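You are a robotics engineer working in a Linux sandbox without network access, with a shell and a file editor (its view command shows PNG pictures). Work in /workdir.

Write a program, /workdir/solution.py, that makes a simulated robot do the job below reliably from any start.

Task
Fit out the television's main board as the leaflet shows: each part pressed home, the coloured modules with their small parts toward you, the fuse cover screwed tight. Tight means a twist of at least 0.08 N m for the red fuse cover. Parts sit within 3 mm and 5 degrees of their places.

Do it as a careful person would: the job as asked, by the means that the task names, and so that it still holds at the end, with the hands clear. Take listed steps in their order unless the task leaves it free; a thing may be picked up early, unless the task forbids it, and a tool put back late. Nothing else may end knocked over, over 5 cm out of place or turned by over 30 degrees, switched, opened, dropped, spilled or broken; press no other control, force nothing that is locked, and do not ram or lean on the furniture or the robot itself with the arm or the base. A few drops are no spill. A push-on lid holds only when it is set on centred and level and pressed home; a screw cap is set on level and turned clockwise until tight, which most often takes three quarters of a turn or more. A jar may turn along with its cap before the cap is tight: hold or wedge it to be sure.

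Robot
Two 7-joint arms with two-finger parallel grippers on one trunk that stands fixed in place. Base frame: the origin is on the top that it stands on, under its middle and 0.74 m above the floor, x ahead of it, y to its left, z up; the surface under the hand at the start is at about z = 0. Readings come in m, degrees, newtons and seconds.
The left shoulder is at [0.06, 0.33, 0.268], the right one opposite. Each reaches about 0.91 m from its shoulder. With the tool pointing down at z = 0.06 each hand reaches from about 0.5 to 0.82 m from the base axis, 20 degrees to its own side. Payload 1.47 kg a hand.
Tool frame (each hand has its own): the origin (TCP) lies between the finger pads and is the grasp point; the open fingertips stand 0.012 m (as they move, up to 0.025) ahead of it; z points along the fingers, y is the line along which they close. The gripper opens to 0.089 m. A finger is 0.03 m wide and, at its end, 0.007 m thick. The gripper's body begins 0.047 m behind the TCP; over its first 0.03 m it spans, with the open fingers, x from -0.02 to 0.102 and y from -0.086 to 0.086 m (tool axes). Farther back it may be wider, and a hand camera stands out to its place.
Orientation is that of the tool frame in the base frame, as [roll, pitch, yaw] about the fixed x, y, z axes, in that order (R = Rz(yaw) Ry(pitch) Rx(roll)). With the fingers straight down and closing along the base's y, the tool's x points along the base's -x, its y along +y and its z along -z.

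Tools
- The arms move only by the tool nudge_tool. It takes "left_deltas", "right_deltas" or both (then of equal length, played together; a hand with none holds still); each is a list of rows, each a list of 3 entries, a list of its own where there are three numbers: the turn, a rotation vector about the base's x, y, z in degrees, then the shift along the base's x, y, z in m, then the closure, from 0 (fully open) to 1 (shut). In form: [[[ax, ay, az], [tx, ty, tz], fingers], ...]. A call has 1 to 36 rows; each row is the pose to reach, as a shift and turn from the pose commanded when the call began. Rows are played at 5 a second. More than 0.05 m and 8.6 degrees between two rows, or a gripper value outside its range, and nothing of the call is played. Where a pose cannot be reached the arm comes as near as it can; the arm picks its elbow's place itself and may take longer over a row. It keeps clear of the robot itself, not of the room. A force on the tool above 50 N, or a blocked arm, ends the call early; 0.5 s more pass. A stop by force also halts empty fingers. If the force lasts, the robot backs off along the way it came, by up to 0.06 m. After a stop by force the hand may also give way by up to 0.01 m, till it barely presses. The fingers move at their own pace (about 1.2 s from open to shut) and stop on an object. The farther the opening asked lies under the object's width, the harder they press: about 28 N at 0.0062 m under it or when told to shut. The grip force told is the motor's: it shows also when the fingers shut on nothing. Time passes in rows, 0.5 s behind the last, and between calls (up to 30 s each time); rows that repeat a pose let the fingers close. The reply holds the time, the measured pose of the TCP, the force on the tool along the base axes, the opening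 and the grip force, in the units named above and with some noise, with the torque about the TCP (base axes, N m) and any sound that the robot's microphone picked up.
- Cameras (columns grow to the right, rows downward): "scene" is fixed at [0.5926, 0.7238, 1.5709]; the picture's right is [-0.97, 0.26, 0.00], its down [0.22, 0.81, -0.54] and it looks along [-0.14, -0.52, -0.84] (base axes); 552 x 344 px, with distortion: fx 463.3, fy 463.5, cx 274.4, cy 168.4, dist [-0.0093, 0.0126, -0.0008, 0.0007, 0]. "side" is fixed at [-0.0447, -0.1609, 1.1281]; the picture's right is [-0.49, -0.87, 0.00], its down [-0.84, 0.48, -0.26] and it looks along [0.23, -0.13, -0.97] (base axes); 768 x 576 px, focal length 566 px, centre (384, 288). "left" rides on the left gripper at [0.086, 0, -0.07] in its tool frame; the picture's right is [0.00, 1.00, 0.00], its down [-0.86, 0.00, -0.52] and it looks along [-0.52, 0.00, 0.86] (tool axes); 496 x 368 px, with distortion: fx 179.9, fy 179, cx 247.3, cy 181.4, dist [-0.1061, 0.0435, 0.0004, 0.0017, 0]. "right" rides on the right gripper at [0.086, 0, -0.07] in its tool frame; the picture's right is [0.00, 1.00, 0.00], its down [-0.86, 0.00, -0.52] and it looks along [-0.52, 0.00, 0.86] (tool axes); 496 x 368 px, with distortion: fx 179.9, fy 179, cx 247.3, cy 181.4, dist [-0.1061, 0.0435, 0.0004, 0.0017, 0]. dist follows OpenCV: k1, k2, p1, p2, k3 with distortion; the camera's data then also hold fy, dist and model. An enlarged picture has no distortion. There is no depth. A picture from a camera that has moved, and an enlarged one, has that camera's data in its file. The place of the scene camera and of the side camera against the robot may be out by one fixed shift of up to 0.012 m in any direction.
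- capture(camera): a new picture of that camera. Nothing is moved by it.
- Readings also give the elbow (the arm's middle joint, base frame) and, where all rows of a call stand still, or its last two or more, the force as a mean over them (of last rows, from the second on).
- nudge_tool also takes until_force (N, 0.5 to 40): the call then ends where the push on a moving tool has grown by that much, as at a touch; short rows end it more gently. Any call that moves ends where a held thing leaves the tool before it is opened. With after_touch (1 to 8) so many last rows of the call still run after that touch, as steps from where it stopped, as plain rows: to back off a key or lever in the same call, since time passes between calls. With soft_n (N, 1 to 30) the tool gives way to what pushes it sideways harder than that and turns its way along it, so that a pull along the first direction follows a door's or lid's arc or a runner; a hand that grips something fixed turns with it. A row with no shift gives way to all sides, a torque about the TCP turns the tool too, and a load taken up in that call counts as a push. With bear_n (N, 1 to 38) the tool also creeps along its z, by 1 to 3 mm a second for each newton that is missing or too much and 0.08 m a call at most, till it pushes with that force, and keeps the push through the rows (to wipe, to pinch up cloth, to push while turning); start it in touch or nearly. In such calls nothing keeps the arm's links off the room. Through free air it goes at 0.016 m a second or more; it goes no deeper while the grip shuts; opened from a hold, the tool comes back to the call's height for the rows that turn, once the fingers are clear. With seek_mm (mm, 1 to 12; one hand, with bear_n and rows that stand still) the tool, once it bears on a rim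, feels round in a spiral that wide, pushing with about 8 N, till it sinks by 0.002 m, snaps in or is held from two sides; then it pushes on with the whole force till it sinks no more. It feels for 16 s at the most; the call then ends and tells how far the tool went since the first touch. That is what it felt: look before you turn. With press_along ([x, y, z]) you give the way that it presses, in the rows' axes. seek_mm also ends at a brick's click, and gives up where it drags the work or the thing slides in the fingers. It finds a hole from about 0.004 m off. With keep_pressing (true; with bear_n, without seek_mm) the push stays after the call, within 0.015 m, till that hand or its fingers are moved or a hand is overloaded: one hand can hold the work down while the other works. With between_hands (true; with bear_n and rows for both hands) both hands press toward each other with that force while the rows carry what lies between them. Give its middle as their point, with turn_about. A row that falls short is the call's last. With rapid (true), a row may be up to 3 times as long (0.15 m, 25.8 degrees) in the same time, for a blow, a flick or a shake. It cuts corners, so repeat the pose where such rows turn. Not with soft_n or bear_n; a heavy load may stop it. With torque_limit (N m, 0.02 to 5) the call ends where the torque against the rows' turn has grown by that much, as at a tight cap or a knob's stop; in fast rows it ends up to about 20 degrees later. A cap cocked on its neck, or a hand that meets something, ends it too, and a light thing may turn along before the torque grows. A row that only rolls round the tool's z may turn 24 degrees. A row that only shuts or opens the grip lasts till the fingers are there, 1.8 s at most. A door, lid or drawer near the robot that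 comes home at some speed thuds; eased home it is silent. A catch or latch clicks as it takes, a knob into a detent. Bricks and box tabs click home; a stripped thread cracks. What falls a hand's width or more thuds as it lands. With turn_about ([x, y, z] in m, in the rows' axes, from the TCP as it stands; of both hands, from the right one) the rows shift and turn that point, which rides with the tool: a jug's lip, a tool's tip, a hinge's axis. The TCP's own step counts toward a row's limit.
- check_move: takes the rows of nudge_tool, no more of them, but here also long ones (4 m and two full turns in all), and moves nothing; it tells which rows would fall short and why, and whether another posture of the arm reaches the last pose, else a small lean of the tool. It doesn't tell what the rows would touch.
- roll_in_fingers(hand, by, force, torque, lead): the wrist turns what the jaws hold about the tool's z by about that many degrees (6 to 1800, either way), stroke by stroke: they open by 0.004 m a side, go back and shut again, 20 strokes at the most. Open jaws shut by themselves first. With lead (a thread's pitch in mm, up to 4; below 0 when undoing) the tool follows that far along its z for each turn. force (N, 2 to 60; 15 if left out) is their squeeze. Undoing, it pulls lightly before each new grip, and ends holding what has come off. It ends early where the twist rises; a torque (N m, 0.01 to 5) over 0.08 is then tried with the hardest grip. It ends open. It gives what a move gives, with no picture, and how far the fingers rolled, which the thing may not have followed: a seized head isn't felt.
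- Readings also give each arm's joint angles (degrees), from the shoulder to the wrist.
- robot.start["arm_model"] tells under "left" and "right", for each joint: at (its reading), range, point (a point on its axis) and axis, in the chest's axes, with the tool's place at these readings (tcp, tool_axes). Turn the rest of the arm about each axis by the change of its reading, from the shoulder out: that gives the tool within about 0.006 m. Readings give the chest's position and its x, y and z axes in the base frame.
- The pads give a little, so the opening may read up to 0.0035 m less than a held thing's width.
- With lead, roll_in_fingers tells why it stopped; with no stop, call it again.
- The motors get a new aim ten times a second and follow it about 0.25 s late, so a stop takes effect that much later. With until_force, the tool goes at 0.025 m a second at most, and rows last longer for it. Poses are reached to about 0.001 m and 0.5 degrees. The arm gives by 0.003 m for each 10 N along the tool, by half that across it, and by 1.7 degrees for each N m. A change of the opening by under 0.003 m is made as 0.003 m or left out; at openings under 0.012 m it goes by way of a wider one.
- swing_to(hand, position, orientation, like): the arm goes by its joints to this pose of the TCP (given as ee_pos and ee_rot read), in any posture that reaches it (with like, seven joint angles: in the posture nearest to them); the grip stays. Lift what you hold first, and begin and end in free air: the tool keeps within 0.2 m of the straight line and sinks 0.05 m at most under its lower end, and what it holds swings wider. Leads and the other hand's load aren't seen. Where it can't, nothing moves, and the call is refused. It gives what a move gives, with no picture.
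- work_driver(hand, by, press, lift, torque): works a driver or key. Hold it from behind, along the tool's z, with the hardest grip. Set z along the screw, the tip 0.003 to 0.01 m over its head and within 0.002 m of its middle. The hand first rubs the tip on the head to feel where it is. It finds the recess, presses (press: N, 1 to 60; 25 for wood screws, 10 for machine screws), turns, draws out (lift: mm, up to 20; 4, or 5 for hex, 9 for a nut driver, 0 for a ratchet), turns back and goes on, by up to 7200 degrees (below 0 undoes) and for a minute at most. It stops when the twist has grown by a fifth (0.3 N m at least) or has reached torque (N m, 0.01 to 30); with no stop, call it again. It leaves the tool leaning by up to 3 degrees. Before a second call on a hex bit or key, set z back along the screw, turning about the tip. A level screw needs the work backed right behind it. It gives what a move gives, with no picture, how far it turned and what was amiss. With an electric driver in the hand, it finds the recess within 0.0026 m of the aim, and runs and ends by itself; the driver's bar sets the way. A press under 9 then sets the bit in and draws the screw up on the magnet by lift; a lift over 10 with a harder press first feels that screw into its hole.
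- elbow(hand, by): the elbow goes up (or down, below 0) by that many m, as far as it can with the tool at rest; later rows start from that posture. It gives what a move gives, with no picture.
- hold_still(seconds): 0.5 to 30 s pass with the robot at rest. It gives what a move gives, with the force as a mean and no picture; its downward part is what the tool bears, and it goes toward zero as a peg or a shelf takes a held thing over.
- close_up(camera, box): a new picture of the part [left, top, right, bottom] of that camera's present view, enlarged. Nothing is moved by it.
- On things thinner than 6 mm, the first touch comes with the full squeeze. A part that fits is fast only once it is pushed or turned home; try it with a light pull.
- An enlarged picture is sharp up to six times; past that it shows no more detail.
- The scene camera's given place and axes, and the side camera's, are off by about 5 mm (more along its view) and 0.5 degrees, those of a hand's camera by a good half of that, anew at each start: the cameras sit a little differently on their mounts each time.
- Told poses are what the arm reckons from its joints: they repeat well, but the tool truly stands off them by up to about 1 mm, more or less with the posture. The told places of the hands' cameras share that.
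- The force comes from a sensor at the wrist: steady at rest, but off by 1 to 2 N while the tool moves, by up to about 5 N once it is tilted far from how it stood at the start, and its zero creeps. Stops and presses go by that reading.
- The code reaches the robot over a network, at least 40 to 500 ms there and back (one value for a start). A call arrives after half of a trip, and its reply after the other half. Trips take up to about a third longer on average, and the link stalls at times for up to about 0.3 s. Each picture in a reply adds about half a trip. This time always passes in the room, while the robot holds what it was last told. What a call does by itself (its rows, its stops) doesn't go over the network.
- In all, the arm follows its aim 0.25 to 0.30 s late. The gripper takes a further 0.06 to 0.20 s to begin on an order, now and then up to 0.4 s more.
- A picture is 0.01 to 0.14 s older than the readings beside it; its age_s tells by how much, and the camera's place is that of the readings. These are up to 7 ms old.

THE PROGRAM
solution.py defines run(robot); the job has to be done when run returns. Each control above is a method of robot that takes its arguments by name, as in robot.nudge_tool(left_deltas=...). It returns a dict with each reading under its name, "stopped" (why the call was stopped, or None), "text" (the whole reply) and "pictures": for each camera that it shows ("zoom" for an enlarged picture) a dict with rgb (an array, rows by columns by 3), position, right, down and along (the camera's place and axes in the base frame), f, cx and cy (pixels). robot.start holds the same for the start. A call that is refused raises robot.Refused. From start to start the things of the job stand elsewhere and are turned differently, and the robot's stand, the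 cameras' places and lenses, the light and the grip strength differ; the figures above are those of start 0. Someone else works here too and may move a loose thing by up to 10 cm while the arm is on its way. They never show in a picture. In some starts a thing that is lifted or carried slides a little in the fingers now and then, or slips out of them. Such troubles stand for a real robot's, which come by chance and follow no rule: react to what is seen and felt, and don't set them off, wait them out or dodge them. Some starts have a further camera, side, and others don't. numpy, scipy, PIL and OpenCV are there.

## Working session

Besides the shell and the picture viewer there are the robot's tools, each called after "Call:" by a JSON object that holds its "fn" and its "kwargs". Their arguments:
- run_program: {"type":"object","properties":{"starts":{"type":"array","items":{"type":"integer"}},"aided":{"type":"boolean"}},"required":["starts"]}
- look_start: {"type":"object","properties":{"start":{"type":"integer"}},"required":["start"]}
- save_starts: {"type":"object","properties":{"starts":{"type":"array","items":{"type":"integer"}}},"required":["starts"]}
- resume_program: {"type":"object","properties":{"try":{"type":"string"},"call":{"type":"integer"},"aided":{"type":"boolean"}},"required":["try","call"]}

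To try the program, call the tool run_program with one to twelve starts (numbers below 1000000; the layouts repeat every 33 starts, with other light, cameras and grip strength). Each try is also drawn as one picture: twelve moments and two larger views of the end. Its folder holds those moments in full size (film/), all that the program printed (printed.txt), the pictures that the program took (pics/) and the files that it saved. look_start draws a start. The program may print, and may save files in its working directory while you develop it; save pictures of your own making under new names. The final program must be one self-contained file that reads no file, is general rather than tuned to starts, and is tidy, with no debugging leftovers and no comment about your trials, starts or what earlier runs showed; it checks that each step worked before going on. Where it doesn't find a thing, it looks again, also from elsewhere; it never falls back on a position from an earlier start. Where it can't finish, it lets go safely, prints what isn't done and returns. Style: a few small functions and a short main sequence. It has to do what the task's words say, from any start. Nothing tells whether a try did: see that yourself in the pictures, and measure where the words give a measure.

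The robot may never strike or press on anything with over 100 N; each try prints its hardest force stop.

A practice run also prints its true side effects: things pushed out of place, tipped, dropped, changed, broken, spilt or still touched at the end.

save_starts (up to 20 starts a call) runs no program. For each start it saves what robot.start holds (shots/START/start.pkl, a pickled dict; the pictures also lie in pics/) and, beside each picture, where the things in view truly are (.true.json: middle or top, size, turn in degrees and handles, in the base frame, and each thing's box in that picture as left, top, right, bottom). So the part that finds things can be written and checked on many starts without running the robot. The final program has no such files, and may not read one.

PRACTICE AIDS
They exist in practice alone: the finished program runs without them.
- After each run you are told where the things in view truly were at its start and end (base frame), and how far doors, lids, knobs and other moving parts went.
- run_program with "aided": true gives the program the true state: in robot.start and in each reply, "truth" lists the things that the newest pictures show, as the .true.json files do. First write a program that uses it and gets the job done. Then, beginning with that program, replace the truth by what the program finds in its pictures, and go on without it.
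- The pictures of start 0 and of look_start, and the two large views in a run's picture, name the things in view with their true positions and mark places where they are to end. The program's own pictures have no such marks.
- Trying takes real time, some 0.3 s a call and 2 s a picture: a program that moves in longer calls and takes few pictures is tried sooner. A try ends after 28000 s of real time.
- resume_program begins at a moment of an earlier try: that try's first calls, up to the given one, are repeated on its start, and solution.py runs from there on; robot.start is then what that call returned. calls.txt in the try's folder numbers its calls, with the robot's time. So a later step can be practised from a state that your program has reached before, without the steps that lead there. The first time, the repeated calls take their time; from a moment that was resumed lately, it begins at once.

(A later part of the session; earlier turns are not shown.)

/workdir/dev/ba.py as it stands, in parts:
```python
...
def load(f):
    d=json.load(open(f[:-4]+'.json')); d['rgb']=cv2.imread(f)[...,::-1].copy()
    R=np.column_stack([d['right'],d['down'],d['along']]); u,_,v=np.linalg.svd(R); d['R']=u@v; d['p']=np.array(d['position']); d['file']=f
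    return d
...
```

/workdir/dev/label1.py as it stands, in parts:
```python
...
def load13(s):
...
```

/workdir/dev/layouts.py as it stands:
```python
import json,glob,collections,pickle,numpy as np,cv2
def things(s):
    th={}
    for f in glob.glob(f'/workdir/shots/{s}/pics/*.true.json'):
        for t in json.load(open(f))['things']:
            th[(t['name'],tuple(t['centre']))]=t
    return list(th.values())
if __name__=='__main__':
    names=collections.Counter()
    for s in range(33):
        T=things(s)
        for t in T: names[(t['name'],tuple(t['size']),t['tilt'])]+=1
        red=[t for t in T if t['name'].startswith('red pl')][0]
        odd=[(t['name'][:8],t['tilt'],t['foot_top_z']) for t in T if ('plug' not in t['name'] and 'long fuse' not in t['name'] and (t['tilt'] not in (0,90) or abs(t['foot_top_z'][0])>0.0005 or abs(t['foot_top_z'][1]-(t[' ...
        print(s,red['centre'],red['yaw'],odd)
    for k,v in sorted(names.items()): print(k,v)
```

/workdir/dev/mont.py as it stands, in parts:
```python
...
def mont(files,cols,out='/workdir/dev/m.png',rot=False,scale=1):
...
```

View /workdir/start0/pics/000_side.png

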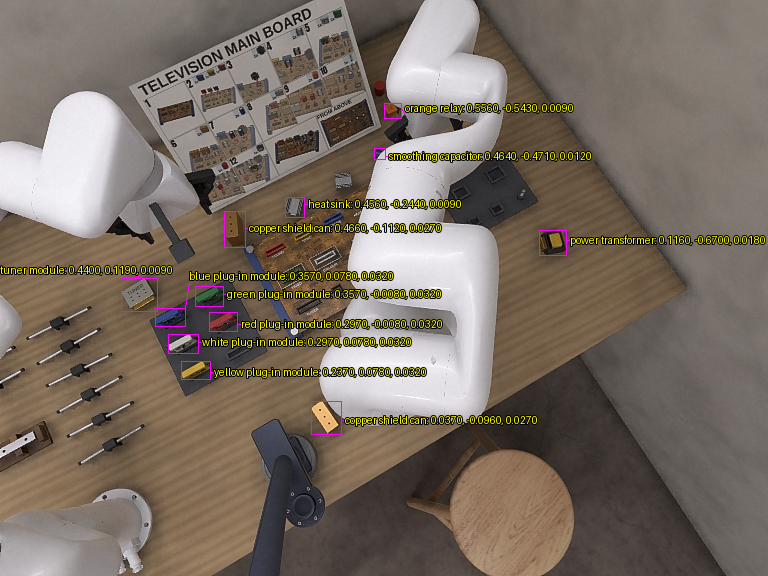

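```bash
cd /workdir && python3 - <<'E'
import json
d=json.load(open('shots/0/pics/000_side.true.json'))
print(d.keys())
for t in d['things']: print({k:v for k,v in t.items() if k!='box'})
E
```

```text
dict_keys(['time_s', 'things'])
{'name': 'long fuse', 'centre': [0.237, -0.675, 0.022], 'size': [0.006, 0.006, 0.032], 'yaw': -90.0, 'tilt': 0, 'foot_top_z': [0.006, 0.038]}
{'name': 'copper shield can', 'centre': [0.037, -0.096, 0.027], 'size': [0.055, 0.025, 0.055], 'yaw': 6.0, 'tilt': 0, 'foot_top_z': [0.0, 0.055]}
{'name': 'copper shield can', 'centre': [0.466, -0.112, 0.027], 'size': [0.055, 0.025, 0.055], 'yaw': -21.0, 'tilt': 0, 'foot_top_z': [0.0, 0.055]}
{'name': 'red plug-in module', 'centre': [0.297, -0.008, 0.032], 'size': [0.046, 0.012, 0.049], 'yaw': -90.0, 'tilt': 0, 'foot_top_z': [0.007, 0.056]}
{'name': 'yellow plug-in module', 'centre': [0.237, 0.078, 0.032], 'size': [0.046, 0.012, 0.049], 'yaw': -90.0, 'tilt': 0, 'foot_top_z': [0.007, 0.056]}
{'name': 'blue plug-in module', 'centre': [0.357, 0.078, 0.032], 'size': [0.046, 0.012, 0.049], 'yaw': -90.0, 'tilt': 0, 'foot_top_z': [0.007, 0.056]}
{'name': 'green plug-in module', 'centre': [0.357, -0.008, 0.032], 'size': [0.046, 0.012, 0.049], 'yaw': -90.0, 'tilt': 0, 'foot_top_z': [0.007, 0.056]}
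{'name': 'white plug-in module', 'centre': [0.297, 0.078, 0.032], 'size': [0.046, 0.012, 0.049], 'yaw': -90.0, 'tilt': 0, 'foot_top_z': [0.007, 0.056]}
{'name': 'tuner module', 'centre': [0.44, 0.119, 0.009], 'size': [0.054, 0.018, 0.047], 'yaw': 94.0, 'tilt': 90, 'foot_top_z': [0.0, 0.018]}
{'name': 'orange relay', 'centre': [0.094, -0.433, 0.009], 'size': [0.022, 0.018, 0.035], 'yaw': 73.0, 'tilt': 90, 'foot_top_z': [0.0, 0.018]}
{'name': 'orange relay', 'centre': [0.556, -0.543, 0.009], 'size': [0.022, 0.018, 0.035], 'yaw': 178.0, 'tilt': 90, 'foot_top_z': [0.0, 0.018]}
{'name': 'flyback transformer', 'centre': [0.528, -0.655, 0.016], 'size': [0.046, 0.031, 0.06], 'yaw': -70.0, 'tilt': 90, 'foot_top_z': [0.0, 0.031]}
{'name': 'power transformer', 'centre': [0.116, -0.67, 0.018], 'size': [0.044, 0.036, 0.045], 'yaw': -19.0, 'tilt': 90, 'foot_top_z': [0.0, 0.036]}
{'name': 'smoothing capacitor', 'centre': [0.325, -0.511, 0.012], 'size': [0.025, 0.024, 0.042], 'yaw': -81.0, 'tilt': 90, 'foot_top_z': [0.0, 0.024]}
{'name': 'smoothing capacitor', 'centre': [0.464, -0.471, 0.012], 'size': [0.025, 0.024, 0.042], 'yaw': 134.0, 'tilt': 90, 'foot_top_z': [0.0, 0.024]}
{'name': 'heat sink', 'centre': [0.456, -0.244, 0.009], 'size': [0.032, 0.018, 0.034], 'yaw': 50.0, 'tilt': 90, 'foot_top_z': [0.0, 0.018]}
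```

```bash
cd /workdir && ls runs/013_start0/pics | grep png | tr '\n' ' '; export OMP_NUM_THREADS=1 OPENBLAS_NUM_THREADS=1; python3 - <<'E'
import sys; sys.path.insert(0,'dev')
from label1 import *
B,V,T=load13(6)
print([(v.tag,v.side) for v in V])
mont([v.rgb[...,::-1].astype(np.uint8) for v in V if v.tag in('survey',)]+[v.rgb[...,::-1].astype(np.uint8) for v in V if v.tag in('board',)][:4],4,scale=1)
E
```

```text
000_left.png 000_right.png 000_scene.png 000_side.png 004_zoom.png 005_zoom.png 006_zoom.png 007_zoom.png 012_zoom.png 015_zoom.png 019_zoom.png 022_zoom.png 029_zoom.png 033_zoom.png 036_zoom.png 040_zoom.png 043_zoom.png 044_zoom.png 045_zoom.png 046_zoom.png 047_zoom.png 048_zoom.png 049_zoom.png 050_zoom.png [('wide', 'left'), ('bench', 'left'), ('wide', 'right'), ('bench', 'right'), ('board', 'left'), ('board', 'left'), ('board', 'left'), ('board', 'left'), ('board', 'right'), ('board', 'right'), ('board', 'right'), ('board', 'right'), ('survey', 'left'), ('survey', 'left'), ('survey', 'left'), ('survey', 'left'), ('survey', 'right'), ('survey', 'right'), ('survey', 'right'), ('survey', 'right')]
```

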